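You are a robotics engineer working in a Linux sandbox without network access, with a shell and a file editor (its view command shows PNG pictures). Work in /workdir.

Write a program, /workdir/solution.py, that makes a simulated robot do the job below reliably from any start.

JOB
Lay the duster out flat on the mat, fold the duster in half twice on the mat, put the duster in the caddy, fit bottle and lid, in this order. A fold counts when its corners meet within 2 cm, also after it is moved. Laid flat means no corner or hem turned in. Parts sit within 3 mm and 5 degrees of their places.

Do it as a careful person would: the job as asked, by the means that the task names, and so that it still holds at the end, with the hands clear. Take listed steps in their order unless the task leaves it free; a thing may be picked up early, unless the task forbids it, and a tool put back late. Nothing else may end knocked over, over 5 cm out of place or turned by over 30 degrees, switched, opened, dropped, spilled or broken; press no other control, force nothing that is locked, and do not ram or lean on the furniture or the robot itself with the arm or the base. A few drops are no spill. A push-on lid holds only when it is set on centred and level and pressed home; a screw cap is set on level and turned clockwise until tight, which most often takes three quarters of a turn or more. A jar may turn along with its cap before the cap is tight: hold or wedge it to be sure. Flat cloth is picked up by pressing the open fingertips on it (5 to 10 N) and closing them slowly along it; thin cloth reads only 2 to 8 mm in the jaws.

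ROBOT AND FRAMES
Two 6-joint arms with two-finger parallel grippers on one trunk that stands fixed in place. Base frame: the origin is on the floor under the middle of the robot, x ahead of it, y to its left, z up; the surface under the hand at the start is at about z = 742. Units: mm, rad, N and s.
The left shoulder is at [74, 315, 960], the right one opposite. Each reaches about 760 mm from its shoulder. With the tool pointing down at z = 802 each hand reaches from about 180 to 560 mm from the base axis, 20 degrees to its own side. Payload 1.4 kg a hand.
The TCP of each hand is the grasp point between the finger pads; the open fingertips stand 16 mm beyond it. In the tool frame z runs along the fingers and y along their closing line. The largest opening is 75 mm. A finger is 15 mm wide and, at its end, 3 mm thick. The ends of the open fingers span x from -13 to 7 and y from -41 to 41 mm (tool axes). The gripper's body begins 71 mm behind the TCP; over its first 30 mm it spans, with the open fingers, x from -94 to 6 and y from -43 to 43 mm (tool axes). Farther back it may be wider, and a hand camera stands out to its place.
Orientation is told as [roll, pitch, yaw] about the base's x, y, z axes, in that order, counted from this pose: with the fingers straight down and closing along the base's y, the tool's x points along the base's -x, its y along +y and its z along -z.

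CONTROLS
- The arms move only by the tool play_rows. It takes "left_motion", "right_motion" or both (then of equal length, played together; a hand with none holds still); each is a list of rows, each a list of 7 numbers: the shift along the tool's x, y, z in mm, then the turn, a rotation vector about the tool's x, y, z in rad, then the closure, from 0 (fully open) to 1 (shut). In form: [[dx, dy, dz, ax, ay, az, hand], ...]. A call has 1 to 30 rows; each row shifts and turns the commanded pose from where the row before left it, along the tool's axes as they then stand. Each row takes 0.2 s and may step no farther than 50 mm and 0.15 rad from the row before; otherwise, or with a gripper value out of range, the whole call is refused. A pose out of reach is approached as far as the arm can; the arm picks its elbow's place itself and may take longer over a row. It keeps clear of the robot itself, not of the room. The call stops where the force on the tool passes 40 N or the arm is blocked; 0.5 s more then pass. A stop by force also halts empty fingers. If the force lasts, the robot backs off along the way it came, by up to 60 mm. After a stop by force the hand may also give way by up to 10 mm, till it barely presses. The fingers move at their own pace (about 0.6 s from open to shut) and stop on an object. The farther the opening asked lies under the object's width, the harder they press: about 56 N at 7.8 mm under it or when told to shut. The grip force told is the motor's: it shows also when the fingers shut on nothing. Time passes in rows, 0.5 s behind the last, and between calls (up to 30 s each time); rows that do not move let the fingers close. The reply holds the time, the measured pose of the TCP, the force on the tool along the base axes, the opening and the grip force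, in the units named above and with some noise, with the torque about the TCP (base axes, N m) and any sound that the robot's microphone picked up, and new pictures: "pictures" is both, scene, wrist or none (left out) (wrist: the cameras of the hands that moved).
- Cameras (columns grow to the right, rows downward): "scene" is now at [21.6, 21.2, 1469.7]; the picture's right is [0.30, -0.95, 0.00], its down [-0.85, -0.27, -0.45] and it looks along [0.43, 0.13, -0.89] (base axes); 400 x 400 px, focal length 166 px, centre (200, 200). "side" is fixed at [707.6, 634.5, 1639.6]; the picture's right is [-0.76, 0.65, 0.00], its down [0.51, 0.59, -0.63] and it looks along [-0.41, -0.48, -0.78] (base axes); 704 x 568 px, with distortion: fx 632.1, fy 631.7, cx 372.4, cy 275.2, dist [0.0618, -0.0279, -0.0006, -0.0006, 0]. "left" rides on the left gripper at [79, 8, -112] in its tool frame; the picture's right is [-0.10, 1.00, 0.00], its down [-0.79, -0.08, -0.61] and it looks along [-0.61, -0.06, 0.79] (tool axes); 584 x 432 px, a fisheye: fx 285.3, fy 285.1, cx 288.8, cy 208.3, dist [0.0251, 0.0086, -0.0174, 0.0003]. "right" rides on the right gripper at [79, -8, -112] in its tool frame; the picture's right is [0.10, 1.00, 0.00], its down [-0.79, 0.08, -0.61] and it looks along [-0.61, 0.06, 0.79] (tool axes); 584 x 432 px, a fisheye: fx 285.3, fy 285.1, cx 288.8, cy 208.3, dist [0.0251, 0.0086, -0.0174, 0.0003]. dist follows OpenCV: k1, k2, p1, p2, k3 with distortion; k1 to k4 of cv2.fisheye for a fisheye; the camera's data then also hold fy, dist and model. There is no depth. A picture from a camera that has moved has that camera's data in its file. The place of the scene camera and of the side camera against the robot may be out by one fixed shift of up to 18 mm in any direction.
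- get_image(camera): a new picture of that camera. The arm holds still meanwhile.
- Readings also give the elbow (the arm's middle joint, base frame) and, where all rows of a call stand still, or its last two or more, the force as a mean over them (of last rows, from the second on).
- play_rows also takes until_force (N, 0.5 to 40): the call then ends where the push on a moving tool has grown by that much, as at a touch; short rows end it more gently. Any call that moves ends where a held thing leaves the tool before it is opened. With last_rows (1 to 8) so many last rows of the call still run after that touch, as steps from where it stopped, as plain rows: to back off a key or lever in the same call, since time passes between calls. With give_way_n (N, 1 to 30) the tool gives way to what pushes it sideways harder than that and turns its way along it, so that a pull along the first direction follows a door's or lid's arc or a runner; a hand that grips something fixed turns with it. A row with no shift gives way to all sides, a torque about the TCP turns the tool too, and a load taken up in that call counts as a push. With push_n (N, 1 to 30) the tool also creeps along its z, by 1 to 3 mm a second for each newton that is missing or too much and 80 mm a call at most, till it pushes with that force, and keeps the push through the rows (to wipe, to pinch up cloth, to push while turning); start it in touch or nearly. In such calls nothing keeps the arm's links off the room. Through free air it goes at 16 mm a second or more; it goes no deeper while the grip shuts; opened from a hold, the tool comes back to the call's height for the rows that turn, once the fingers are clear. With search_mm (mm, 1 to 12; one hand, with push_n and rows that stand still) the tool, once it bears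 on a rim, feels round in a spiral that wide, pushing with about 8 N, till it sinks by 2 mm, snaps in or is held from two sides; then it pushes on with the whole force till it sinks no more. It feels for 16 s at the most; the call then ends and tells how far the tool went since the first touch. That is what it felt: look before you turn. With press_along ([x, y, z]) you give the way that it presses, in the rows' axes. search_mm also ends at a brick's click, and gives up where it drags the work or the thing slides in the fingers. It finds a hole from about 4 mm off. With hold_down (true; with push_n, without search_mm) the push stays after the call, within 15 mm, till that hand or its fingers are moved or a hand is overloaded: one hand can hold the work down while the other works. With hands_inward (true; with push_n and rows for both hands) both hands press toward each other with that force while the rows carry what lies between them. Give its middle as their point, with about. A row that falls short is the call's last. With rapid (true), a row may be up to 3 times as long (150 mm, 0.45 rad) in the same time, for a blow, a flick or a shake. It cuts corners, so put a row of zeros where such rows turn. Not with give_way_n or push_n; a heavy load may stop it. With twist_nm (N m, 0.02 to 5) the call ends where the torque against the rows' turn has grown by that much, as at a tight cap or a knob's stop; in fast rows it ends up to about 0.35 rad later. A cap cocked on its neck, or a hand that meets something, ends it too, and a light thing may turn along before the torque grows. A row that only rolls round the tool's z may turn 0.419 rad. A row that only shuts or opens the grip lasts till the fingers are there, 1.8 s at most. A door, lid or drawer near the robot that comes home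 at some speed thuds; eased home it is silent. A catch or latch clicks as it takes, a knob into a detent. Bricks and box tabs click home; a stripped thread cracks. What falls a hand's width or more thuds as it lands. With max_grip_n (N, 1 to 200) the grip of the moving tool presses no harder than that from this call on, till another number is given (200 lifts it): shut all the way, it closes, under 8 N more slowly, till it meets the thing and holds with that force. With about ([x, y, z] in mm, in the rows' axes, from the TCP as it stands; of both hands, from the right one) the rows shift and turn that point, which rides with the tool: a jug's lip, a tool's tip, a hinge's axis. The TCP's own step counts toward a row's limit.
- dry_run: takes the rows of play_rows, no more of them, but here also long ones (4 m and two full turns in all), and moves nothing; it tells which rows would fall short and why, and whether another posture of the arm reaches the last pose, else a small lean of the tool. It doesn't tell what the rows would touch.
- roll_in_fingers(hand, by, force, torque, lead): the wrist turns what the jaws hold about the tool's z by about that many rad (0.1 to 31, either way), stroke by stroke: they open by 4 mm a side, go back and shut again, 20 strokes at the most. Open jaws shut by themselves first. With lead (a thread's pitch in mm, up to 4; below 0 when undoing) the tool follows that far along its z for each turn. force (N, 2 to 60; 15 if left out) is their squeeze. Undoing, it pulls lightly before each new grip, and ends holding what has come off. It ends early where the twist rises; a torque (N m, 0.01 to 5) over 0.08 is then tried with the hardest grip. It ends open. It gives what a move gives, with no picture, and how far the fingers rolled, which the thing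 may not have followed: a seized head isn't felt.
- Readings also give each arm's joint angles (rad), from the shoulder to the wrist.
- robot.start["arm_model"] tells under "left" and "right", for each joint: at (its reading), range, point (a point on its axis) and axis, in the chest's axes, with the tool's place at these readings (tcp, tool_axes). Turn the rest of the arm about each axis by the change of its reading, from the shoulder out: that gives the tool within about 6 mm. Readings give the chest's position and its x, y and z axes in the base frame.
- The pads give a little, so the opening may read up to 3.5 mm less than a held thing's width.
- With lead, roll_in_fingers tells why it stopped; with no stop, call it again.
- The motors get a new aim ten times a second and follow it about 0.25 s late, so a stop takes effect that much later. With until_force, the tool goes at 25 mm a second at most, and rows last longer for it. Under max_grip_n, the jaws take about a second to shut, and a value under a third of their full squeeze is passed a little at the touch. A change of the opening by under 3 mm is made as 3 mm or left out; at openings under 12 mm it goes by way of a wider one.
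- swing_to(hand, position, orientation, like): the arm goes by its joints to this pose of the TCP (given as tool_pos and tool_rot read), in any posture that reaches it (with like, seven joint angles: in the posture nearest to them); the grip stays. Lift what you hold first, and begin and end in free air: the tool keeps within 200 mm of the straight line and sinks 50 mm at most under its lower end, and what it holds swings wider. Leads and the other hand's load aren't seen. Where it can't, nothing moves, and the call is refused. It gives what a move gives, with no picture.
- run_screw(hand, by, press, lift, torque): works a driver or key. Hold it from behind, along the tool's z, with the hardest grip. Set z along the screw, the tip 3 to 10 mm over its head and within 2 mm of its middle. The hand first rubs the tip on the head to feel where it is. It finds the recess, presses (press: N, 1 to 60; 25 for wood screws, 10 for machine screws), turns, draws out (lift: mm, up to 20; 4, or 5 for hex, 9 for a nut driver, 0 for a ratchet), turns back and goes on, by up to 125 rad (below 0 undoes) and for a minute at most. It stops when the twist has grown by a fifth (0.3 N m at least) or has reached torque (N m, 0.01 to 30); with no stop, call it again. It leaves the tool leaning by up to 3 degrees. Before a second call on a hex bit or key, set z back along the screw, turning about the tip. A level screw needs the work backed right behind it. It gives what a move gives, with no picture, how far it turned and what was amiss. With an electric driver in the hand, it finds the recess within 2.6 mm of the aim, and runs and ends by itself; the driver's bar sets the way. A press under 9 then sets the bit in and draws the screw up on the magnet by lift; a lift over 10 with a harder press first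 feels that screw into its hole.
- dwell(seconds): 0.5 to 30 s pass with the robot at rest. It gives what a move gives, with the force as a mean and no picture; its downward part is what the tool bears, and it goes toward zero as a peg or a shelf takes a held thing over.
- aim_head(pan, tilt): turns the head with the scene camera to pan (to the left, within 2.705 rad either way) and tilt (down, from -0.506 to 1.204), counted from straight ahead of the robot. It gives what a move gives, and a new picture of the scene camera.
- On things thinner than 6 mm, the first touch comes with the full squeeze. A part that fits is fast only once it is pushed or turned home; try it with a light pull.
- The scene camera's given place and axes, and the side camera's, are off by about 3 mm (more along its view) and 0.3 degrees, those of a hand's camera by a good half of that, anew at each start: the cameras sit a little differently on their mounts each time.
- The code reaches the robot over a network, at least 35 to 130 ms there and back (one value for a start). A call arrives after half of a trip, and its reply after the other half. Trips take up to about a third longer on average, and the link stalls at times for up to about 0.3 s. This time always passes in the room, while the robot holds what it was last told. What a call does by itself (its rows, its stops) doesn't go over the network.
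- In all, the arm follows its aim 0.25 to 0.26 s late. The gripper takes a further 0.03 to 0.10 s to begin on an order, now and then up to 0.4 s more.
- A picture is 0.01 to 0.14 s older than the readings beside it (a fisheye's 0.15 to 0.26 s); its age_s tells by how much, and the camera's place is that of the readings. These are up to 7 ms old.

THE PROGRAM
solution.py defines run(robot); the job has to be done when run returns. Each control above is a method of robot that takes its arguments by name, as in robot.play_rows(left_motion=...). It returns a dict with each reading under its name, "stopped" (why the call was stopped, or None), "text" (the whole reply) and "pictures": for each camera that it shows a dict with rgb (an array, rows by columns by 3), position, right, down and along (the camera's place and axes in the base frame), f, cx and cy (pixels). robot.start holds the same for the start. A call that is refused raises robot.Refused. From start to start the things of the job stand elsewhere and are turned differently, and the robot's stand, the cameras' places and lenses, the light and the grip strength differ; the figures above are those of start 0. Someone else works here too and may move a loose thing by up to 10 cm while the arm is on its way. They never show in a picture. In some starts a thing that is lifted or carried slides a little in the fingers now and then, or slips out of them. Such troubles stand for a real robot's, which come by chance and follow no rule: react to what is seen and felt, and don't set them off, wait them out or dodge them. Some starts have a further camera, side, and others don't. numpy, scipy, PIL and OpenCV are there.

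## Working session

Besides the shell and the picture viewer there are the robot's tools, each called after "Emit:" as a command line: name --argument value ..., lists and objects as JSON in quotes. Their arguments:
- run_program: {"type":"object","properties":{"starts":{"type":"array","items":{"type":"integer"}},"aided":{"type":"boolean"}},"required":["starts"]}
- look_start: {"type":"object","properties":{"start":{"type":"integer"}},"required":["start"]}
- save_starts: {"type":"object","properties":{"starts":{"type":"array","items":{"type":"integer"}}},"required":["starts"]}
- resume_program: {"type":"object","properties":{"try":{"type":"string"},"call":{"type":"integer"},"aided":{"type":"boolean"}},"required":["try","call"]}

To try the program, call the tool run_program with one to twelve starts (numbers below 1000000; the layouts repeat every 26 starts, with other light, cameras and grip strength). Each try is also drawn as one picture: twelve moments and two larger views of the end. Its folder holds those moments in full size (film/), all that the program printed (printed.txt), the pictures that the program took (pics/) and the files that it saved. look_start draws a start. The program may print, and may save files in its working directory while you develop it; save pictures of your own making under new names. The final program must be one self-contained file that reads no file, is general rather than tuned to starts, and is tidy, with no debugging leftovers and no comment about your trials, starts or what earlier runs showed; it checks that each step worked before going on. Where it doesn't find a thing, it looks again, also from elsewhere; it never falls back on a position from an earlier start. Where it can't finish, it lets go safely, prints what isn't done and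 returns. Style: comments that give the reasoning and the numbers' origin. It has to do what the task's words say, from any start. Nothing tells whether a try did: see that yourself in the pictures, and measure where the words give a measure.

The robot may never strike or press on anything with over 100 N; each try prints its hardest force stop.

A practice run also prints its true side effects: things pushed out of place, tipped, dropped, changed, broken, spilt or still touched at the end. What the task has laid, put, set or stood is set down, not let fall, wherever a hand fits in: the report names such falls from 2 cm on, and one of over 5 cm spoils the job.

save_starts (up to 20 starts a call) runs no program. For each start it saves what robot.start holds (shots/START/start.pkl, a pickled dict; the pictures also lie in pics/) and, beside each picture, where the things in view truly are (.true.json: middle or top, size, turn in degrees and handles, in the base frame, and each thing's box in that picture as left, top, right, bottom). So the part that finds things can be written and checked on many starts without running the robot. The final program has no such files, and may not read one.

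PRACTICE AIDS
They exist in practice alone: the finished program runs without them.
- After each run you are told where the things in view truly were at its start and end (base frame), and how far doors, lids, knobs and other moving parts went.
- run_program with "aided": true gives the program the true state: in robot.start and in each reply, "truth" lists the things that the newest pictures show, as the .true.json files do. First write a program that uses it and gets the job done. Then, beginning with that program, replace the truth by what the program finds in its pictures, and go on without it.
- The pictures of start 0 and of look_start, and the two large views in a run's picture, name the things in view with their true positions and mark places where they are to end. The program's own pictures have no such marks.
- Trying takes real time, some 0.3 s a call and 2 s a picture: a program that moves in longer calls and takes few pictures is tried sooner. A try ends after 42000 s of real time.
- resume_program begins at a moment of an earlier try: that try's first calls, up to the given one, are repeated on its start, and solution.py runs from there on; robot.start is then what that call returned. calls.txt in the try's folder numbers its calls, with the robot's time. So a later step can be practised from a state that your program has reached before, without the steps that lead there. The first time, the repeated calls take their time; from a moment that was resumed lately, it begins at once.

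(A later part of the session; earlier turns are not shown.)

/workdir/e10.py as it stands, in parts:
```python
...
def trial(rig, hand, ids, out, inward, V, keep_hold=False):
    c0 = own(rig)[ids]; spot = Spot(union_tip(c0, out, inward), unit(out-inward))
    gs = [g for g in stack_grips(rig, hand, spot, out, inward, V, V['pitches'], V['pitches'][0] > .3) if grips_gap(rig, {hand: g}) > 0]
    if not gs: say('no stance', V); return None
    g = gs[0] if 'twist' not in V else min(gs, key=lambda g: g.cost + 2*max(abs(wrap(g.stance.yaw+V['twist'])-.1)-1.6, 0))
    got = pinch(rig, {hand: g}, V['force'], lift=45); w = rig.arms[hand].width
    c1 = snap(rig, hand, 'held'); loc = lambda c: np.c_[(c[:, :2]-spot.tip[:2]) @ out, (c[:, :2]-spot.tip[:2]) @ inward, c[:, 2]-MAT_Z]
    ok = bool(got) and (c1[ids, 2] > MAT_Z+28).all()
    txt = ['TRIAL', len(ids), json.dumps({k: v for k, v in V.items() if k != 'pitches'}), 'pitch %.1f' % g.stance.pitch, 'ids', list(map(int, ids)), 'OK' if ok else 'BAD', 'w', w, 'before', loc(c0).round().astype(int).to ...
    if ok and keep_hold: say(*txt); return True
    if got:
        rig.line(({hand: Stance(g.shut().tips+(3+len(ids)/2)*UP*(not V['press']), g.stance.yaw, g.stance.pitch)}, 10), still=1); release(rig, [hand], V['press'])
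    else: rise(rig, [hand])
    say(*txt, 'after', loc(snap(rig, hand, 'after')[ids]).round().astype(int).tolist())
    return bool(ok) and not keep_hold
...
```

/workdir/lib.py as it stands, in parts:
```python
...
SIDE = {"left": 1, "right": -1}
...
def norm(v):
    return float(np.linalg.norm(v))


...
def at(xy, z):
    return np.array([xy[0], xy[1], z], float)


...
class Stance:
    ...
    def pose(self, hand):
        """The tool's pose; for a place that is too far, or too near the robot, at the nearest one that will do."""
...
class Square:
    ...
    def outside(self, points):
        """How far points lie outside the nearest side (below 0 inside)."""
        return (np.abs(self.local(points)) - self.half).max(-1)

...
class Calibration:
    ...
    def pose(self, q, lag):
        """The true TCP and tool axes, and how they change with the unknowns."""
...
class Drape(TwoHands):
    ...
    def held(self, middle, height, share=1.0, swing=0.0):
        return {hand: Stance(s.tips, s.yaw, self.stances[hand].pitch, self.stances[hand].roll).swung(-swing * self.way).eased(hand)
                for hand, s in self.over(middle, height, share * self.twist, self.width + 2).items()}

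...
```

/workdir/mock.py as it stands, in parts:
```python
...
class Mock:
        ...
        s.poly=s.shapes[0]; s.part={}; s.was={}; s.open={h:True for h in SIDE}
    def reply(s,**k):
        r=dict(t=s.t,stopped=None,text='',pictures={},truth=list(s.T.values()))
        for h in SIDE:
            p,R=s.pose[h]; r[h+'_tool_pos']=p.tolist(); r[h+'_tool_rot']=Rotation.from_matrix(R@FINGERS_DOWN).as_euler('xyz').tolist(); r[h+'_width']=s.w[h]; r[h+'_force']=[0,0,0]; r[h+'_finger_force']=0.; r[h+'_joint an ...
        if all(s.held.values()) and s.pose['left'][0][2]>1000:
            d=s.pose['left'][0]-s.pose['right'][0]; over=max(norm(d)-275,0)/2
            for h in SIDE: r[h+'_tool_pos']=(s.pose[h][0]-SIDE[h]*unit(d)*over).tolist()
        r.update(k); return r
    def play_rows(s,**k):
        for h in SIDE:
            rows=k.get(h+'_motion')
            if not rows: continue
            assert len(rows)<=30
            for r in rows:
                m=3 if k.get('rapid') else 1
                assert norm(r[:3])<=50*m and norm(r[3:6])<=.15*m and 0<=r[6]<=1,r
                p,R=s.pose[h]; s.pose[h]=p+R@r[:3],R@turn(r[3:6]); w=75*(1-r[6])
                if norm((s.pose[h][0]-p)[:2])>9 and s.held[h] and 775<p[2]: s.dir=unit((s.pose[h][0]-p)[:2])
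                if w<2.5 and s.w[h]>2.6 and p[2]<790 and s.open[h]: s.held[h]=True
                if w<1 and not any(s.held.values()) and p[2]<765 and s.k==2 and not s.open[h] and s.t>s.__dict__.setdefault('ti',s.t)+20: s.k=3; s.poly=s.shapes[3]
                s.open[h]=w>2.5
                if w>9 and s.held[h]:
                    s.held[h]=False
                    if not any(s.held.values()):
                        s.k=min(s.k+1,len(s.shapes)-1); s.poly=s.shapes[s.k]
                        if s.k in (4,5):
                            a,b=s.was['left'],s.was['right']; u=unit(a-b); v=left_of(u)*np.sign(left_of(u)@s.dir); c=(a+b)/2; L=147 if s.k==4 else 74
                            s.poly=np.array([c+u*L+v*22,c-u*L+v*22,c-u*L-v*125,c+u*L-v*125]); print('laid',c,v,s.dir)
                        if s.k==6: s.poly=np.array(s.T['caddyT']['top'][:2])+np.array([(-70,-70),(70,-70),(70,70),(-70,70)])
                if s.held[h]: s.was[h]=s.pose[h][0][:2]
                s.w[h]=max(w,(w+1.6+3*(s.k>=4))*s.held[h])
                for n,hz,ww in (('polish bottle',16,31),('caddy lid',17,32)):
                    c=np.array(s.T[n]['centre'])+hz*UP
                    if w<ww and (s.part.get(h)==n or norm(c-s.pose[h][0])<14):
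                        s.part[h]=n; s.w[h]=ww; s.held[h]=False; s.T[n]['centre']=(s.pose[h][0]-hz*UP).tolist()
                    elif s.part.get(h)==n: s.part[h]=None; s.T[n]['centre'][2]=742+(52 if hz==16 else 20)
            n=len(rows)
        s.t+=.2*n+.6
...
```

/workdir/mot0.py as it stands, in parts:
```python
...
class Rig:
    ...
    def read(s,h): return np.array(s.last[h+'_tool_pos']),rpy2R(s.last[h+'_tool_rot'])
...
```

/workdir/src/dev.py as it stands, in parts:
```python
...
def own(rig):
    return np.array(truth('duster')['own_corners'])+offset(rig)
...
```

```bash
cd /workdir && cp mock.py old/mock_014.py && python3 - <<'E'
s=open('mock.py').read()
s=s.replace("""    def reply(s,**k):
""","""    def reply(s,**k):
        if s.k>=3:
            if not hasattr(s,'own') or s.k==3: s.own=np.c_[s.shapes[3],[744]*4]
            o=s.own.copy()
            for h in SIDE:
                if s.held[h]:
                    near=np.linalg.norm(s.own[:,:2]-s.at[h][:2],axis=1)<70; o[near]+=s.pose[h][0]-s.at[h]
            s.T['duster']['own_corners']=o.tolist()
""")
s=s.replace("s.open[h]: s.held[h]=True","s.open[h]: s.held[h]=True; s.__dict__.setdefault('at',{})[h]=p.copy(); s.high=0")
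s=s.replace("""                    if not any(s.held.values()):
                        s.k=min""","""                    if not any(s.held.values()) and (s.k<4 or (s.k==4 and s.high>950) or (s.k==5 and s.mat.outside(p)>0)):
                        s.k=min""")
s=s.replace("print('laid',c,v,s.dir)","""print('laid',c,v,s.dir)
                            s.own=np.c_[s.poly[[3,2,2,3]] if s.k==4 else s.poly[[1]*4],[744]*4]""")
s=s.replace("if s.held[h]: s.was[h]=s.pose[h][0][:2]","if s.held[h]: s.was[h]=s.pose[h][0][:2]; s.high=max(s.high,s.pose[h][0][2])")
open('mock.py','w').write(s)
E
(timeout 560 python3 mock.py 0 > /tmp/m0.txt 2>&1 &) ; timeout 560 python3 mock.py 1 > /tmp/m1.txt 2>&1; sleep 5; tail -5 /tmp/m0.txt /tmp/m1.txt; grep -v "view\|tips\|PINCH" /tmp/mock_start1/dev.txt | cut -c1-260 | tail -40
```

```text
[372 701s] no stance {'kind': 'L', 'depth': 36, 'inset': 20, 'step': 0.0, 'keep': 0, 'drawn': 1, 'force': 3.0, 'press': 0, 'pitches': [np.float64(-1.1102230246251565e-16), np.float64(0.09999999999999987), np.float64(-0.10000000000000009), np.float64(0.19999999
[372 701s] no stance {'kind': 'E', 'depth': 36, 'inset': 20, 'step': 0.0, 'keep': 0, 'drawn': 1, 'force': 3.0, 'press': 0, 'pitches': [np.float64(-1.1102230246251565e-16), np.float64(0.09999999999999987), np.float64(-0.10000000000000009), np.float64(0.19999999
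[372 701s] no stance {'kind': 'S', 'depth': 18, 'inset': 20, 'step': 9.6, 'keep': 1, 'drawn': 1, 'force': 7.0, 'press': 1, 'pitches': [np.float64(-1.1102230246251565e-16), np.float64(0.09999999999999987), np.float64(-0.10000000000000009), np.float64(0.19999999
[372 701s] no stance {'kind': 'S', 'depth': 18, 'inset': 10, 'step': 0.0, 'keep': 0, 'drawn': 1, 'force': 3.0, 'press': 1, 'pitches': [np.float64(-1.1102230246251565e-16), np.float64(0.09999999999999987), np.float64(-0.10000000000000009), np.float64(0.19999999
[375 705s] FOLD size [146.6 147.1] at [656.7 192.2] yaw -2.83 stray -1.05 0.67 spread 0.25 gaps [0. 0. 0. 0. 0. 0.] top 802.00 open 0.23
[375 705s] STATE 2_375
[378 712s] no stance {'kind': 'E', 'depth': 36, 'inset': 10, 'step': 9.6, 'keep': 0, 'drawn': 1, 'force': 7.0, 'press': 0, 'pitches': [np.float64(-1.1102230246251565e-16), np.float64(0.09999999999999987), np.float64(-0.10000000000000009), np.float64(0.19999999
[378 712s] no stance {'kind': 'E', 'depth': 36, 'inset': 10, 'step': 9.6, 'keep': 0, 'drawn': 1, 'force': 7.0, 'press': 0, 'pitches': [np.float64(-1.1102230246251565e-16), np.float64(0.09999999999999987), np.float64(-0.10000000000000009), np.float64(0.19999999
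[378 712s] no stance {'kind': 'L', 'depth': 48, 'inset': 20, 'step': 4.8, 'keep': 1, 'drawn': 1, 'force': 3.0, 'press': 0, 'pitches': [np.float64(-1.1102230246251565e-16), np.float64(0.09999999999999987), np.float64(-0.10000000000000009), np.float64(0.19999999
[378 712s] no stance {'kind': 'E', 'depth': 36, 'inset': 20, 'step': 4.8, 'keep': 0, 'drawn': 1, 'force': 3.0, 'press': 1, 'pitches': [np.float64(-1.1102230246251565e-16), np.float64(0.09999999999999987), np.float64(-0.10000000000000009), np.float64(0.19999999
[378 712s] no stance {'kind': 'L', 'depth': 48, 'inset': 10, 'step': 0.0, 'keep': 0, 'drawn': 1, 'force': 3.0, 'press': 0, 'pitches': [np.float64(-1.1102230246251565e-16), np.float64(0.09999999999999987), np.float64(-0.10000000000000009), np.float64(0.19999999
[381 717s] FOLD size [146.5 147.1] at [656.7 192.2] yaw -2.83 stray -0.99 0.64 spread 0.25 gaps [0. 0. 0. 0. 0. 0.] top 802.00 open 0.23
[381 717s] STATE 2_381
[384 724s] no stance {'kind': 'S', 'depth': 28, 'inset': 20, 'step': 0.0, 'keep': 0, 'drawn': 1, 'force': 3.0, 'press': 0, 'pitches': [np.float64(-1.1102230246251565e-16), np.float64(0.09999999999999987), np.float64(-0.10000000000000009), np.float64(0.19999999
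[384 724s] no stance {'kind': 'E', 'depth': 62, 'inset': 20, 'step': 0.0, 'keep': 0, 'drawn': 1, 'force': 7.0, 'press': 0, 'pitches': [np.float64(-1.1102230246251565e-16), np.float64(0.09999999999999987), np.float64(-0.10000000000000009), np.float64(0.19999999
[384 724s] no stance {'kind': 'D', 'depth': 62, 'inset': 10, 'step': 9.6, 'keep': 1, 'drawn': 1, 'force': 3.0, 'press': 0, 'pitches': [np.float64(-1.1102230246251565e-16), np.float64(0.09999999999999987), np.float64(-0.10000000000000009), np.float64(0.19999999
[384 724s] no stance {'kind': 'E', 'depth': 62, 'inset': 10, 'step': 0.0, 'keep': 1, 'drawn': 1, 'force': 7.0, 'press': 1, 'pitches': [np.float64(-1.1102230246251565e-16), np.float64(0.09999999999999987), np.float64(-0.10000000000000009), np.float64(0.19999999
[384 724s] no stance {'kind': 'S', 'depth': 24, 'inset': 10, 'step': 0.0, 'keep': 1, 'drawn': 0, 'force': 7.0, 'press': 1, 'pitches': [np.float64(-1.1102230246251565e-16), np.float64(0.09999999999999987), np.float64(-0.10000000000000009), np.float64(0.19999999
[387 728s] FOLD size [146.6 147.1] at [656.7 192.2] yaw -2.83 stray -1.06 0.68 spread 0.25 gaps [0. 0. 0. 0. 0. 0.] top 802.00 open 0.23
[387 728s] STATE 2_387
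[390 735s] no stance {'kind': 'D', 'depth': 48, 'inset': 10, 'step': 0.0, 'keep': 0, 'drawn': 1, 'force': 3.0, 'press': 0, 'pitches': [np.float64(-1.1102230246251565e-16), np.float64(0.09999999999999987), np.float64(-0.10000000000000009), np.float64(0.19999999
[390 735s] no stance {'kind': 'E', 'depth': 62, 'inset': 10, 'step': 4.8, 'keep': 1, 'drawn': 1, 'force': 3.0, 'press': 0, 'pitches': [np.float64(-1.1102230246251565e-16), np.float64(0.09999999999999987), np.float64(-0.10000000000000009), np.float64(0.19999999
[390 735s] no stance {'kind': 'S', 'depth': 18, 'inset': 20, 'step': 9.6, 'keep': 0, 'drawn': 1, 'force': 3.0, 'press': 0, 'pitches': [np.float64(-1.1102230246251565e-16), np.float64(0.09999999999999987), np.float64(-0.10000000000000009), np.float64(0.19999999
[390 735s] no stance {'kind': 'S', 'depth': 24, 'inset': 10, 'step': 4.8, 'keep': 1, 'drawn': 1, 'force': 3.0, 'press': 1, 'pitches': [np.float64(-1.1102230246251565e-16), np.float64(0.09999999999999987), np.float64(-0.10000000000000009), np.float64(0.19999999
[390 735s] no stance {'kind': 'D', 'depth': 62, 'inset': 10, 'step': 0.0, 'keep': 0, 'drawn': 1, 'force': 3.0, 'press': 0, 'pitches': [np.float64(-1.1102230246251565e-16), np.float64(0.09999999999999987), np.float64(-0.10000000000000009), np.float64(0.19999999
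[393 740s] FOLD size [146.5 147.1] at [656.7 192.2] yaw -2.83 stray -1.00 0.66 spread 0.25 gaps [0. 0. 0. 0. 0. 0.] top 802.00 open 0.23
[393 740s] STATE 2_393
[396 746s] no stance {'kind': 'S', 'depth': 28, 'inset': 20, 'step': 9.6, 'keep': 1, 'drawn': 1, 'force': 7.0, 'press': 1, 'pitches': [np.float64(-1.1102230246251565e-16), np.float64(0.09999999999999987), np.float64(-0.10000000000000009), np.float64(0.19999999
[396 746s] no stance {'kind': 'S', 'depth': 18, 'inset': 20, 'step': 4.8, 'keep': 1, 'drawn': 1, 'force': 7.0, 'press': 1, 'pitches': [np.float64(-1.1102230246251565e-16), np.float64(0.09999999999999987), np.float64(-0.10000000000000009), np.float64(0.19999999
[396 746s] no stance {'kind': 'S', 'depth': 18, 'inset': 20, 'step': 9.6, 'keep': 0, 'drawn': 1, 'force': 7.0, 'press': 1, 'pitches': [np.float64(-1.1102230246251565e-16), np.float64(0.09999999999999987), np.float64(-0.10000000000000009), np.float64(0.19999999
[396 746s] no stance {'kind': 'E', 'depth': 48, 'inset': 20, 'step': 4.8, 'keep': 0, 'drawn': 0, 'force': 7.0, 'press': 0, 'pitches': [np.float64(-1.1102230246251565e-16), np.float64(0.09999999999999987), np.float64(-0.10000000000000009), np.float64(0.19999999
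[396 746s] no stance {'kind': 'L', 'depth': 62, 'inset': 20, 'step': 4.8, 'keep': 1, 'drawn': 0, 'force': 7.0, 'press': 1, 'pitches': [np.float64(-1.1102230246251565e-16), np.float64(0.09999999999999987), np.float64(-0.10000000000000009), np.float64(0.19999999
[399 751s] FOLD size [146.6 147.2] at [656.7 192.2] yaw -2.83 stray -1.06 0.66 spread 0.25 gaps [0. 0. 0. 0. 0. 0.] top 802.00 open 0.23
[399 751s] STATE 2_399
[402 758s] no stance {'kind': 'L', 'depth': 62, 'inset': 20, 'step': 4.8, 'keep': 1, 'drawn': 1, 'force': 7.0, 'press': 0, 'pitches': [np.float64(-1.1102230246251565e-16), np.float64(0.09999999999999987), np.float64(-0.10000000000000009), np.float64(0.19999999
[402 758s] no stance {'kind': 'S', 'depth': 24, 'inset': 10, 'step': 4.8, 'keep': 0, 'drawn': 1, 'force': 3.0, 'press': 0, 'pitches': [np.float64(-1.1102230246251565e-16), np.float64(0.09999999999999987), np.float64(-0.10000000000000009), np.float64(0.19999999
[402 758s] no stance {'kind': 'D', 'depth': 48, 'inset': 10, 'step': 0.0, 'keep': 0, 'drawn': 1, 'force': 3.0, 'press': 0, 'pitches': [np.float64(-1.1102230246251565e-16), np.float64(0.09999999999999987), np.float64(-0.10000000000000009), np.float64(0.19999999
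[402 758s] no stance {'kind': 'E', 'depth': 48, 'inset': 20, 'step': 0.0, 'keep': 1, 'drawn': 1, 'force': 3.0, 'press': 0, 'pitches': [np.float64(-1.1102230246251565e-16), np.float64(0.09999999999999987), np.float64(-0.10000000000000009), np.float64(0.19999999
[402 758s] no stance {'kind': 'E', 'depth': 48, 'inset': 20, 'step': 0.0, 'keep': 0, 'drawn': 1, 'force': 7.0, 'press': 0, 'pitches': [np.float64(-1.1102230246251565e-16), np.float64(0.09999999999999987), np.float64(-0.10000000000000009), np.float64(0.19999999
[403 762s] TIME UPtail: option used in invalid context -- 5
```

```bash
cd /workdir && sed -i "s/say('no stance', V)/say('no stance', V['kind'])/" e10.py && cat /tmp/m0.txt /tmp/m1.txt | cut -c1-200 | tail -20; for n in 0 1; do grep -v "view\|tips\|PINCH\|no stance\|STATE\|lifted" /tmp/mock_start$n/dev.txt | cut -c1-220 | head -42 | tail -30; echo; done; grep -c CRASH /tmp/mock_start[01]/dev.txt
```

```text
laid [421.14049509  54.86147552] [ 0.544448  -0.8387946] [-0.55960597 -0.82875881]
0 ended 760.0000000000013
laid [422.28154091 147.09740962] [-0.41046418  0.91187672] [-0.09662917  0.99532045]
laid [608.62209573 176.85669119] [-0.950404   -0.31101805] [-0.90575682 -0.42379782]
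1 ended 762.4000000000001
[84 159s] ROUND 3 spread 0.85 true 0.20 top 810.00 gaps [ 83.7 160.8  76.6 116.6  82.9 183.5] unseen 0 [1.0, 1.0, 1.0, 1.0]
[84 159s] flat? lack [26.5  4.8 26.3 27.8] bulge [ 1.7  2.2  1.5 19.5] out -18.10 yaw -0.04
[84 159s] IRON [300.5 188.2] [300.6 -79. ] lack 27.80 bulge 19.47 slack 26.39 outward 27.47 aside [ 0. -0.] cost 0.00
[94 176s] ROUND 4 spread 0.99 true 0.20 top 810.00 gaps [294.  294.  294.  294.  415.8 415.8] unseen 0 [1.0, 1.0, 1.0, 1.0]
[94 176s] flat? lack [2.8 3.7 3.8 4.2] bulge [1.8 1.4 1.7 1.2] out -17.93 yaw -0.01
[103 189s] drape [390.   99.6] twist -1.00 way [ 53.9 -84.2] run 160 width 262.45 cost 0.95
[115 209s] FOLD size [145.4 292.7] at [392.5  97.5] yaw -1.00 stray -1.11 0.89 spread 0.49 gaps [294.   0. 294.   0. 294. 294.] top 810.00 open 0.20
[128 229s] TRIAL 2 {"kind": "L", "depth": 48, "inset": 20, "step": 0.0, "keep": 1, "drawn": 1, "force": 3.0, "press": 0} pitch -0.0 ids [0, 3] OK w 4.60 before [[0, 0, 2], [0, 0, 2]] held [[3, 15, 71], [3, 15, 71]] after
[140 248s] TRIAL 2 {"kind": "S", "depth": 24, "inset": 20, "step": 4.8, "keep": 0, "drawn": 0, "force": 7.0, "press": 0} pitch 0.5 ids [0, 3] OK w 4.60 before [[0, 0, 2], [0, 0, 2]] held [[22, 29, 87], [22, 29, 87]] afte
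[152 267s] TRIAL 2 {"kind": "E", "depth": 62, "inset": 20, "step": 0.0, "keep": 0, "drawn": 1, "force": 3.0, "press": 0} pitch 0.5 ids [1, 2] OK w 4.60 before [[0, 0, 2], [0, 0, 2]] held [[-10, 17, 64], [-10, 17, 64]] af
[164 285s] TRIAL 2 {"kind": "L", "depth": 48, "inset": 10, "step": 2.4, "keep": 1, "drawn": 1, "force": 3.0, "press": 0} pitch -0.2 ids [1, 2] OK w 4.60 before [[0, 0, 2], [0, 0, 2]] held [[-1, 17, 59], [-1, 17, 59]] aft
[176 302s] TRIAL 2 {"kind": "E", "depth": 48, "inset": 20, "step": 2.4, "keep": 0, "drawn": 0, "force": 3.0, "press": 0} pitch -0.0 ids [0, 3] OK w 4.60 before [[0, 0, 2], [0, 0, 2]] held [[13, 8, 76], [13, 8, 76]] after
[189 320s] TRIAL 2 {"kind": "S", "depth": 28, "inset": 10, "step": 4.8, "keep": 0, "drawn": 1, "force": 3.0, "press": 1} pitch 0.5 ids [0, 3] OK w 4.60 before [[0, 0, 2], [0, 0, 2]] held [[16, 20, 77], [16, 20, 77]] afte
[201 338s] TRIAL 2 {"kind": "S", "depth": 28, "inset": 10, "step": 4.8, "keep": 1, "drawn": 1, "force": 3.0, "press": 0} pitch -0.2 ids [1, 2] OK w 4.60 before [[0, 0, 2], [0, 0, 2]] held [[2, 13, 69], [2, 13, 69]] after
[214 355s] TRIAL 2 {"kind": "E", "depth": 62, "inset": 10, "step": 0.0, "keep": 1, "drawn": 1, "force": 7.0, "press": 1} pitch -0.0 ids [1, 2] OK w 4.60 before [[0, 0, 2], [0, 0, 2]] held [[-12, 8, 67], [-12, 8, 67]] aft
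[217 360s] FOLD size [145.4 292.6] at [392.4  97.5] yaw -1.00 stray -0.88 0.67 spread 0.49 gaps [294.   0. 294.   0. 294. 294.] top 810.00 open 0.20
[217 360s] FAILED no plan for doubling
[222 370s] FOLD size [145.3 292.6] at [392.4  97.6] yaw -1.00 stray -1.06 0.91 spread 0.49 gaps [294.   0. 294.   0. 294. 294.] top 810.00 open 0.20
[222 370s] FAILED no plan for doubling
[227 379s] FOLD size [145.3 292.5] at [392.4  97.5] yaw -1.00 stray -1.01 0.69 spread 0.49 gaps [294.   0. 294.   0. 294. 294.] top 810.00 open 0.20
[240 400s] TRIAL 2 {"kind": "S", "depth": 18, "inset": 20, "step": 0.0, "keep": 1, "drawn": 1, "force": 7.0, "press": 0} pitch 0.5 ids [0, 3] OK w 4.60 before [[0, 0, 2], [0, 0, 2]] held [[22, 28, 87], [22, 28, 87]] afte
[253 417s] TRIAL 2 {"kind": "E", "depth": 62, "inset": 20, "step": 4.8, "keep": 0, "drawn": 1, "force": 3.0, "press": 1} pitch -0.0 ids [0, 3] OK w 4.60 before [[0, 0, 2], [0, 0, 2]] held [[2, 3, 61], [2, 3, 61]] after [
[265 434s] TRIAL 2 {"kind": "S", "depth": 28, "inset": 10, "step": 2.4, "keep": 0, "drawn": 1, "force": 3.0, "press": 0} pitch -0.2 ids [1, 2] OK w 4.60 before [[0, 0, 2], [0, 0, 2]] held [[2, 13, 69], [2, 13, 69]] after
[277 450s] TRIAL 2 {"kind": "E", "depth": 48, "inset": 20, "step": 0.0, "keep": 0, "drawn": 1, "force": 3.0, "press": 0} pitch -0.0 ids [1, 2] OK w 4.60 before [[0, 0, 2], [0, 0, 2]] held [[-10, 6, 62], [-10, 6, 62]] aft
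[289 467s] TRIAL 2 {"kind": "E", "depth": 48, "inset": 10, "step": 4.8, "keep": 0, "drawn": 0, "force": 3.0, "press": 0} pitch -0.0 ids [0, 3] OK w 4.60 before [[0, 0, 2], [0, 0, 2]] held [[13, 7, 76], [13, 7, 76]] after
[301 483s] TRIAL 2 {"kind": "E", "depth": 48, "inset": 20, "step": 4.8, "keep": 0, "drawn": 0, "force": 3.0, "press": 0} pitch 0.5 ids [0, 3] OK w 4.60 before [[0, 0, 2], [0, 0, 2]] held [[18, 22, 78], [18, 22, 78]] afte
[313 500s] TRIAL 2 {"kind": "E", "depth": 62, "inset": 10, "step": 4.8, "keep": 0, "drawn": 1, "force": 3.0, "press": 0} pitch -0.0 ids [1, 2] OK w 4.60 before [[0, 0, 2], [0, 0, 2]] held [[-12, 6, 62], [-12, 6, 62]] aft
[326 516s] TRIAL 2 {"kind": "E", "depth": 62, "inset": 10, "step": 2.4, "keep": 1, "drawn": 0, "force": 7.0, "press": 1} pitch -0.0 ids [1, 2] OK w 4.60 before [[0, 0, 2], [0, 0, 2]] held [[2, 0, 68], [2, 0, 68]] after [
[329 521s] FOLD size [145.4 292.6] at [392.4  97.5] yaw -1.00 stray -1.02 0.66 spread 0.49 gaps [294.   0. 294.   0. 294. 294.] top 810.00 open 0.20
[329 521s] FAILED no plan for doubling

[83 169s] ROUND 3 spread 0.85 true 0.23 top 802.00 gaps [ 91.4 148.8  77.8 123.8  59.2 204.5] unseen 0 [1.0, 1.0, 1.0, 1.0]
[83 169s] flat? lack [25.9  5.  24.9 27.6] bulge [ 1.6  1.4  1.7 19.1] out -19.02 yaw -0.04
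[83 169s] IRON [310.6 188.1] [310.3 -79.3] lack 27.60 bulge 19.13 slack 25.38 outward 25.40 aside [-0. -0.] cost 0.00
[93 185s] ROUND 4 spread 0.99 true 0.23 top 802.00 gaps [294.  294.  294.  294.  415.8 415.8] unseen 0 [1.0, 1.0, 1.0, 1.0]
[93 185s] flat? lack [5.1 4.3 4.6 3.5] bulge [1.7 2.2 1.4 1.6] out -18.00 yaw 0.00
[102 197s] drape [445.7  95.7] twist -1.15 way [-40.8  91.3] run 230 width 263.34 cost 0.87
[114 218s] FOLD size [145.5 292.8] at [442.3  99.5] yaw 1.99 stray -0.70 0.74 spread 0.49 gaps [294.   0. 294.   0. 294. 294.] top 802.00 open 0.23
[114 218s] DOUBLING cost 0.93 way [-91.2 -41. ] end [336.9 -18.5] length 247.00 pitches [0.2, 0.8] open right
[124 231s] PAIR {"kind": "E", "depth": 48, "inset": 12, "step": 2.4, "keep": 0, "drawn": 1, "force": 6.0} T first 0 ids [1, 2] OK w [4.6, 4.6] gap0 0.00 held [[22.0, 12.0, 74.0], [22.0, 12.0, 74.0]]
[130 240s] TAIL true-want [-291.6  -63.6] pair [[0.0, 0.0, 2.0], [0.0, 0.0, 2.0]] seen-true []
[138 255s] DOUBLED [[-5.0, -4.0, 2.0], [-5.0, -4.0, 2.0], [-5.0, -4.0, 2.0], [-5.0, -4.0, 2.0]] max 0.00
[141 261s] FOLD size [146.4 147.1] at [656.7 192.1] yaw -2.83 stray -0.65 0.78 spread 0.25 gaps [0. 0. 0. 0. 0. 0.] top 802.00 open 0.23
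[147 272s] FOLD size [146.6 147. ] at [656.8 192.2] yaw -2.83 stray -0.67 1.05 spread 0.25 gaps [0. 0. 0. 0. 0. 0.] top 802.00 open 0.23
[153 284s] FOLD size [146.6 147.1] at [656.8 192.2] yaw -2.83 stray -0.65 1.09 spread 0.25 gaps [0. 0. 0. 0. 0. 0.] top 802.00 open 0.23
[159 295s] FOLD size [146.6 147.1] at [656.8 192.2] yaw -2.83 stray -0.61 1.00 spread 0.25 gaps [0. 0. 0. 0. 0. 0.] top 802.00 open 0.23
[165 306s] FOLD size [146.6 147.1] at [656.8 192.2] yaw -2.83 stray -0.66 0.68 spread 0.25 gaps [0. 0. 0. 0. 0. 0.] top 802.00 open 0.23
[171 318s] FOLD size [146.6 147.1] at [656.8 192.2] yaw -2.83 stray -0.85 0.71 spread 0.25 gaps [0. 0. 0. 0. 0. 0.] top 802.00 open 0.23
[177 329s] FOLD size [146.6 147.1] at [656.8 192.2] yaw -2.83 stray -0.83 0.64 spread 0.25 gaps [0. 0. 0. 0. 0. 0.] top 802.00 open 0.23
[183 341s] FOLD size [146.5 147.1] at [656.7 192.2] yaw -2.83 stray -0.96 0.68 spread 0.25 gaps [0. 0. 0. 0. 0. 0.] top 802.00 open 0.23
[189 352s] FOLD size [146.6 147.1] at [656.8 192.1] yaw -2.83 stray -0.78 0.67 spread 0.25 gaps [0. 0. 0. 0. 0. 0.] top 802.00 open 0.23
[195 363s] FOLD size [146.6 147.1] at [656.7 192.2] yaw -2.83 stray -1.01 0.73 spread 0.25 gaps [0. 0. 0. 0. 0. 0.] top 802.00 open 0.23
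[201 375s] FOLD size [146.6 147.1] at [656.7 192.2] yaw -2.83 stray -1.02 0.67 spread 0.25 gaps [0. 0. 0. 0. 0. 0.] top 802.00 open 0.23
[207 386s] FOLD size [146.6 147.1] at [656.7 192.1] yaw -2.83 stray -1.02 0.70 spread 0.25 gaps [0. 0. 0. 0. 0. 0.] top 802.00 open 0.23
[213 398s] FOLD size [146.6 147.1] at [656.7 192.2] yaw -2.83 stray -1.03 0.73 spread 0.25 gaps [0. 0. 0. 0. 0. 0.] top 802.00 open 0.23
[219 409s] FOLD size [146.5 147.1] at [656.7 192.2] yaw -2.83 stray -0.97 0.66 spread 0.25 gaps [0. 0. 0. 0. 0. 0.] top 802.00 open 0.23
[225 420s] FOLD size [146.6 147.2] at [656.7 192.2] yaw -2.83 stray -1.04 0.67 spread 0.25 gaps [0. 0. 0. 0. 0. 0.] top 802.00 open 0.23
[231 432s] FOLD size [146.6 147.1] at [656.7 192.2] yaw -2.83 stray -1.02 0.70 spread 0.25 gaps [0. 0. 0. 0. 0. 0.] top 802.00 open 0.23
[237 443s] FOLD size [146.5 147.1] at [656.7 192.2] yaw -2.83 stray -1.00 0.70 spread 0.25 gaps [0. 0. 0. 0. 0. 0.] top 802.00 open 0.23
[243 455s] FOLD size [146.6 147.1] at [656.7 192.2] yaw -2.83 stray -1.03 0.69 spread 0.25 gaps [0. 0. 0. 0. 0. 0.] top 802.00 open 0.23
[249 466s] FOLD size [146.5 147.1] at [656.7 192.2] yaw -2.83 stray -0.99 0.64 spread 0.25 gaps [0. 0. 0. 0. 0. 0.] top 802.00 open 0.23

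/tmp/mock_start0/dev.txt:0
/tmp/mock_start1/dev.txt:0
```

```bash
cd /workdir && cat t32.py | head -30; cat t29.py | head -30; sed -n 85,195p src/p03_arm.py
```

```text
from t29 import *
import lib,time
lib.DEV={}
for m in [(380.0, -50.0), (380.0, 0.0), (380.0, 100.0), (380.0, 150.0), (430.0, -50.0), (430.0, 50.0),  (430.0, 150.0), (480.0, 0.0), (480.0, 50.0), (480.0, 150.0), (530.0, 100.0), (530.0, 150.0)]:
  for left in (210,175)[:1+(m[0]>450)]:
    rig=fake(m); mat=rig.mat; rig.floor=Square(mat.place((0,(left-210)/2)),0,(210,(left+210)/2)); box=work_square(rig); box=Square(box.centre,box.yaw,(147.,147.)); t=time.time()
    g,d=plan_first_fold(rig,box,None)
    strip=Square(d.centre,heading(d.way),(74,147)); e,c=strip_edges(strip)
    g2={h:facing_grip(rig,h,sp,8 if h==c else 30,44) for h,sp in e.items()}
    print(m,left,[(round(x.stance.yaw,1),round(x.stance.pitch,1)) for x in g.values()],'c',d.centre.round(),'tw %.2f'%d.twist,'way',d.way.round(1),'run',d.run,'cost %.2f'%d.cost(),'pc %.0f'%rig.path_clearance(straight(d.stances,d.lifting()+d.laying())),'%.1fs'%(time.time()-t),end=' | ')
    if None in g2.values(): print('NO'); continue
    d=second_drape(rig,{h:x.stance for h,x in g2.items()})
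    print(c,[round(x.cost,1) for x in g2.values()],d.centre.round(),d.way.round(1),d.run,'%.2f'%d.cost(),'pc %.0f'%rig.path_clearance(straight(d.stances,d.lifting()+d.laying())))
from lib import *
import json,glob
class A: pass
def fake(mat):
    rig=object.__new__(Rig); rig.mat=Square(mat,0,210); rig.room={'caddy':(Square(np.array(mat)+(-40,-345),0,100),795.)}
    rig.room.update(leaflet_boxes(rig.mat,210)); rig.arms={}
    for h in SIDE:
        a=A(); a.goal=rest_stance(h).pose(h); rig.arms[h]=a
    return rig
if __name__=='__main__':
  mats=[]
  for n in range(26):
    for f in glob.glob(f'shots/{n}/pics/*scene*.true.json'):
        mats+=[tuple(t['top'][:2]) for t in json.load(open(f))['things'] if t['name']=='mat']
  print(sorted(set(mats)))
  for m in sorted(set(mats)):
    rig=fake(m); c=rig.mat.nearest((400,0),170); out=[]
    for far in SIDE:
        near=OTHER[far]
        f=stances_at(rig,far,at(c+(133,0),742),[0]); n=stances_at(rig,near,at(c-(133,0),742),[0])
        if not f or not n: out.append(f'{far}: none {len(f)} {len(n)}'); continue
        f,n=f[0][1],n[0][1]
        cl=[rig.clearance({far:inverse(far,*f.moved((0,dy,dz)).pose(far))[0],near:inverse(near,*n.moved((0,dy,dz)).pose(near))[0]}) for dy,dz in((0,0),(-120,150),(120,150),(-60,10),(60,10))]
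        ln=[f.moved((0,dy,dz)).lean(far) for dy,dz in((-120,150),(120,150),(-60,10),(60,10))]
        out.append(f'{far[0]} far yaw {f.yaw:.2f} p {f.pitch:.2f} | near yaw {n.yaw:.2f} p {n.pitch:.2f} | cl {np.round(cl)} lean {[None if l is None else round(l,2) for l in ln]}')
    print(m,c); [print('    ',o) for o in out]
            support = int(np.sum(np.abs(r) < 0.8))
            if support >= max(25, 0.4 * len(r)) and np.mean(r > 2.5) < 0.08 and norm(whiten @ x) < 7:
                view.support = support
                gain = self.cov @ slope.T @ whiten.T @ whiten
                self.mean += gain @ x
                self.cov -= gain @ (spread - np.linalg.inv(info + whiten.T @ whiten)) @ gain.T
            else:
                x = np.zeros(6)
        view.tool = p + x[:3], turn(x[3:]) @ rot
        view.p, view.rot = view.tool[0] + view.tool[1] @ offset, view.tool[1] @ mount
        view.surprise = x


class Arm:
    # Friction leaves each joint about this far short of its command (readings against commands).
    FRICTION = np.array([0.005, 0.018, 0.016, 0.011, 0.010, 0.009])
    STIFFNESS = np.array([80.0, 80.0, 80.0, 10.0, 10.0, 10.0])   # N m / rad; agrees with the force readings

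    def __init__(self, hand, reply):
        self.hand = hand
        self.calibration = Calibration(hand)
        self.closure = 0.0
        self.grip = None    # how it pinches the duster, while it does
        self.in_step = True     # whether the commanded pose is known exactly
        self.take(reply)
        self.anchor()

    def take(self, reply):
        rot = Rotation.from_euler("xyz", reply[self.hand + "_tool_rot"]).as_matrix() @ FINGERS_DOWN
        self.read = np.array(reply[self.hand + "_tool_pos"], float), rot
        self.q = inverse(self.hand, *self.read)[0]
        self.width, self.joints = reply[self.hand + "_width"], list(reply[self.hand + "_joint angles"])
        self.squeeze = reply[self.hand + "_finger_force"]
        self.force = np.array(reply.get(self.hand + "_mean force", reply[self.hand + "_force"]), float)

    def anchor(self):
        """Takes the present readings for the commanded pose."""
        self.sent, self.aim, self.lead = self.read, self.q.copy(), np.zeros(6)
        self.goal = self.pose()
        self.stance = stance_of(*self.goal)

    def lag(self):
        return np.clip(self.q - inverse(self.hand, *self.sent)[0], -0.04, 0.04)

    def pose(self):
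        return self.calibration.pose(self.q, self.lag())[:2]

    def tips(self):
        p, rot = self.pose()
        return p + rot @ (-3, 0, TIP)

    def command(self, q):
        """Joint command that brings the arm to q: it leads by the friction, the way each joint goes."""
        step = q - self.aim
        moving = np.abs(step) > 0.0015
        self.lead = np.where(moving, np.sign(step) * self.FRICTION, self.lead)
        self.aim = np.where(moving, q, self.aim)
        return np.clip(q + self.lead, JOINT_MIN - 0.03, JOINT_MAX + 0.03)

    def pushing(self, pose, force, point=(-3, 0, TIP)):
        """Joint command for a pose in which a point of the tool bears on something: it bends the soft joints just so far."""
        self.goal, q = pose, self.calibration.joints_for(*pose)
        p, rot, points, axes = forward(self.hand, q)
        return self.command(q + np.cross(axes, p + rot @ point - points) @ force / 1000 / self.STIFFNESS)

    def row_to(self, q, closure):
        p, rot = forward(self.hand, q)[:2]
        row = [*(self.sent[1].T @ (p - self.sent[0])), *turn_vector(self.sent[1].T @ rot), closure]
        self.sent = p, rot
        return [float(v) for v in row]


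def rest_stance(hand):
    """Up and out to the side, out of the other hand's way and of the head's view."""
    return Stance((280, 400 * SIDE[hand], 965), 0, 0.15)


def raised(hand, p, rot):
    """This pose moved up over everything on the table, and inward where the reach asks for it."""
    inward = -at(along(bearing(hand, p)), 0)
    for back in range(0, 120, 15):
        higher = at(p, max(p[2], 915)) + back * inward
        if reaches(hand, higher, rot, spare=5, margin=0):
            return higher, rot
    return p, rot


def rows_needed(hand, q0, q1):
    """A row may go 50 mm and 0.15 rad at most; the fastest eighth of the move sets the pace.

    Shoulder and elbow lift the arm's weight, and fall behind if asked for more than 0.1 rad a row."""
    poses = [forward(hand, q)[:2] for q in np.linspace(q0, q1, 9)]
    pace = max(max(norm(p1 - p0) / 46, norm(turn_vector(rot0.T @ rot1)) / 0.138)
               for (p0, rot0), (p1, rot1) in zip(poses, poses[1:]))
    return max(1, int(np.ceil(8 * pace)), int(np.ceil((np.abs(q1 - q0) / (.14, .1, .1, .16, .16, .16)).max())))


def straight(starts, legs):
    """The hands' stances at each row on straight lines; each leg is ({hand: stance}, mm to a row)."""
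    for goals, step in legs:
        # The yaw is counted from the arm's bearing, so it never passes the last joint's end stops.
        ends = {hand: [np.r_[s.tips, wrap(s.yaw - bearing(hand, s.tips)), s.pitch, s.roll] for s in (starts[hand], goal)]
                for hand, goal in goals.items()}
        count = int(np.ceil(max(max(norm((b - a)[:3]) / step, norm((b - a)[3:]) / 0.12, 1) for a, b in ends.values())))
        for share in np.arange(1, count + 1) / count:
            between = {hand: a + share * (b - a) for hand, (a, b) in ends.items()}
            yield {hand: Stance(x[:3], x[3] + bearing(hand, x), *x[4:]) for hand, x in between.items()}
        starts = goals


class Rig:
```

```bash
cd /workdir && cat src/p04_looking.py
```

```text
# ----------------------------------------------------------------------------
# Looking
# ----------------------------------------------------------------------------

def scene_view(rig, target):
    """A picture from the head, turned to the target."""
    pan = np.clip(heading(target), -2.7, 2.7)
    tilt = np.clip(np.arctan2(1470 - MAT_Z, norm(target[:2]) - 20), 0, 1.2)   # the head is at z = 1470
    return View(rig.take(rig.robot.aim_head(pan=float(pan), tilt=float(tilt)))["pictures"]["scene"])


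def find_mat(view):
    """The mat in a picture from the head, or None."""
    for part in blobs(view.blue(), 300):
        points = view.on_plane(np.argwhere(part)[:, ::-1], MAT_Z)[:, :2]
        centre, size, angle = cv2.minAreaRect(points.astype(np.float32))
        if np.abs(np.array(size) / (2 * MAT_HALF) - 1).max() > 0.15:
            continue
        border = view.on_plane(mat_border(view), MAT_Z)
        first = np.r_[centre, wrap(np.radians(angle), np.pi / 2)]
        border = border[np.abs(Square(first[:2], first[2], MAT_HALF).outside(border)) < 25]
        if len(border) > 60:
            fit = least_squares(lambda x: Square(x[:2], x[2], MAT_HALF).outside(border), first,
                                loss="soft_l1", f_scale=3, x_scale=[1, 1, 0.005]).x
            return Square(fit[:2], fit[2], MAT_HALF)
    return None


def viewpoint(rig, hand, points, distance, unlike=(), divide=None):
    """A pose from which the hand's camera sees these points steeply and past its shut fingers.

    With `divide`, the arm keeps to its own side of that y, for the other's sake."""
    offset, mount = hand_camera(hand)
    points, now = np.reshape(points, (-1, 3)), rig.angles(hand)
    centre, best = points.mean(0), (np.inf, None)
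    home, rng = bearing(hand, centre), np.random.default_rng(0)
    for _ in range(5000):
        rot = turn(rng.uniform(-0.2, 1.0) * at(along(home - np.pi / 2), 0)) @ \
            facing(home + rng.uniform(-2.0, 2.0), rng.uniform(-0.7, 0.3))
        sight = rot @ mount @ unit([rng.uniform(-0.6, 0.6), rng.uniform(-0.5, -0.1), 1])
        eye = centre - sight * distance * rng.uniform(0.85, 1.2)
        p = eye - rot @ offset
        if sight[2] > -0.7 or not reaches(hand, p, rot):
            continue
        c = (points - eye) @ rot @ mount
        radius = np.hypot(c[:, 0], c[:, 1]) + 1e-9
        uv = (289, 208) + 285 * c[:, :2] * (np.arctan2(radius, c[:, 2]) / radius)[:, None]
        seen = (uv[:, 1] > 12) & (np.hypot(*(uv - (289, 208)).T) < 275) & ~behind_gripper(uv, 0)
        q = inverse(hand, p, rot)[0]
        cost = 8 * (1 - seen.mean()) + 3 * (1 + sight[2]) + abs(norm(eye - centre) / distance - 1)
        cost += 0.1 * np.abs(q - now).max() + sum(max(0.0, 1.5 - norm(eye - v.p) / 100) for v in unlike)
        if cost >= best[0]:
            continue
        shape = balls(hand, q)
        if divide is None:
            apart = gap(shape, balls(OTHER[hand], rig.angles(OTHER[hand])))
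        else:
            apart = 2 * (SIDE[hand] * (shape[:, 1] - divide) - shape[:, 3]).min()
        if apart > 30 and rig.room_gap(hand, q) > 20:
            best = cost, (p, rot)
    if best[1] is None:
        raise Failed("the %s hand finds no place to look from" % hand)
    return best[1]


def park(rig, hands, still=0):
    goals = {hand: rest_stance(hand) for hand in hands
             if norm(rig.arms[hand].goal[0] - rest_stance(hand).pose(hand)[0]) > 1}
    if goals:
        rig.swing(goals, still)


def look_at(rig, hands, points, distance, unlike=()):
    """Moves these empty hands to good viewpoints and takes a picture with each."""
    divide = float(np.clip(np.mean(points, axis=0)[1], -20, 80)) if len(hands) == 2 else None
    poses = {hand: viewpoint(rig, hand, points, distance, unlike, divide) for hand in hands}
    for hand in hands:
        rig.arms[hand].closure = 1.0
    rig.swing(poses, still=3)
    return [rig.look(hand) for hand in hands]


def spread_over(square, z, count=5):
    grid = np.linspace(-1, 1, count)
    return np.array([at(square.place(square.half * np.array([a, b])), z) for a in grid for b in grid])


def leaflet_boxes(mat, foot):
    """The leaflet stands behind the job's things and leans back; it is 265 mm high."""
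    return {"leaflet's foot": (Square(mat.place((foot + 530, 0)), mat.yaw, 500), 830.0),
            "leaflet's top": (Square(mat.place((foot + 585, 0)), mat.yaw, 500), 1010.0)}


def calibrate(rig):
    """Finds the mat, then lets each hand see it from several sides until its pictures hold no surprise."""
    park(rig, SIDE, still=1)
    for target in ((430, 50), (430, 300), (430, -250), (700, 0)):
        rig.mat = find_mat(scene_view(rig, np.array(target, float)))
        if rig.mat is not None:
            break
    else:
        raise Failed("the mat was not found")
    # Until the things are found, the hands keep above the tallest of them, the bottle.
    rig.room = {"things": (Square(rig.mat.centre, 0, 2000), 846.0), **leaflet_boxes(rig.mat, MAT_HALF)}
    seen, agreed = [], dict.fromkeys(SIDE, 0)
    for _ in range(6):
        seen = seen[-4:] + look_at(rig, SIDE, spread_over(rig.mat, MAT_Z), 430, unlike=seen)
        for hand, view in zip(SIDE, seen[-2:]):
            if view.support < 100 or (agreed[hand] and norm(view.surprise[:3]) > 16):
                rig.arms[hand].calibration, agreed[hand] = Calibration(hand), 0
            else:
                agreed[hand] += 1
        if min(agreed.values()) >= 2:
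            break
    else:
        raise Failed("the hands do not see the mat's edges")
    # The head's camera may be out by 18 mm. That now shows as a shift of both arms'
    # bases; moving the mat instead keeps the sums about reach right.
    shift = np.mean([arm.calibration.mean[24:26] for arm in rig.arms.values()], axis=0)
    rig.mat.centre -= shift
    for arm in rig.arms.values():
        arm.calibration.mean[24:26] -= shift
        arm.goal = arm.pose()
```

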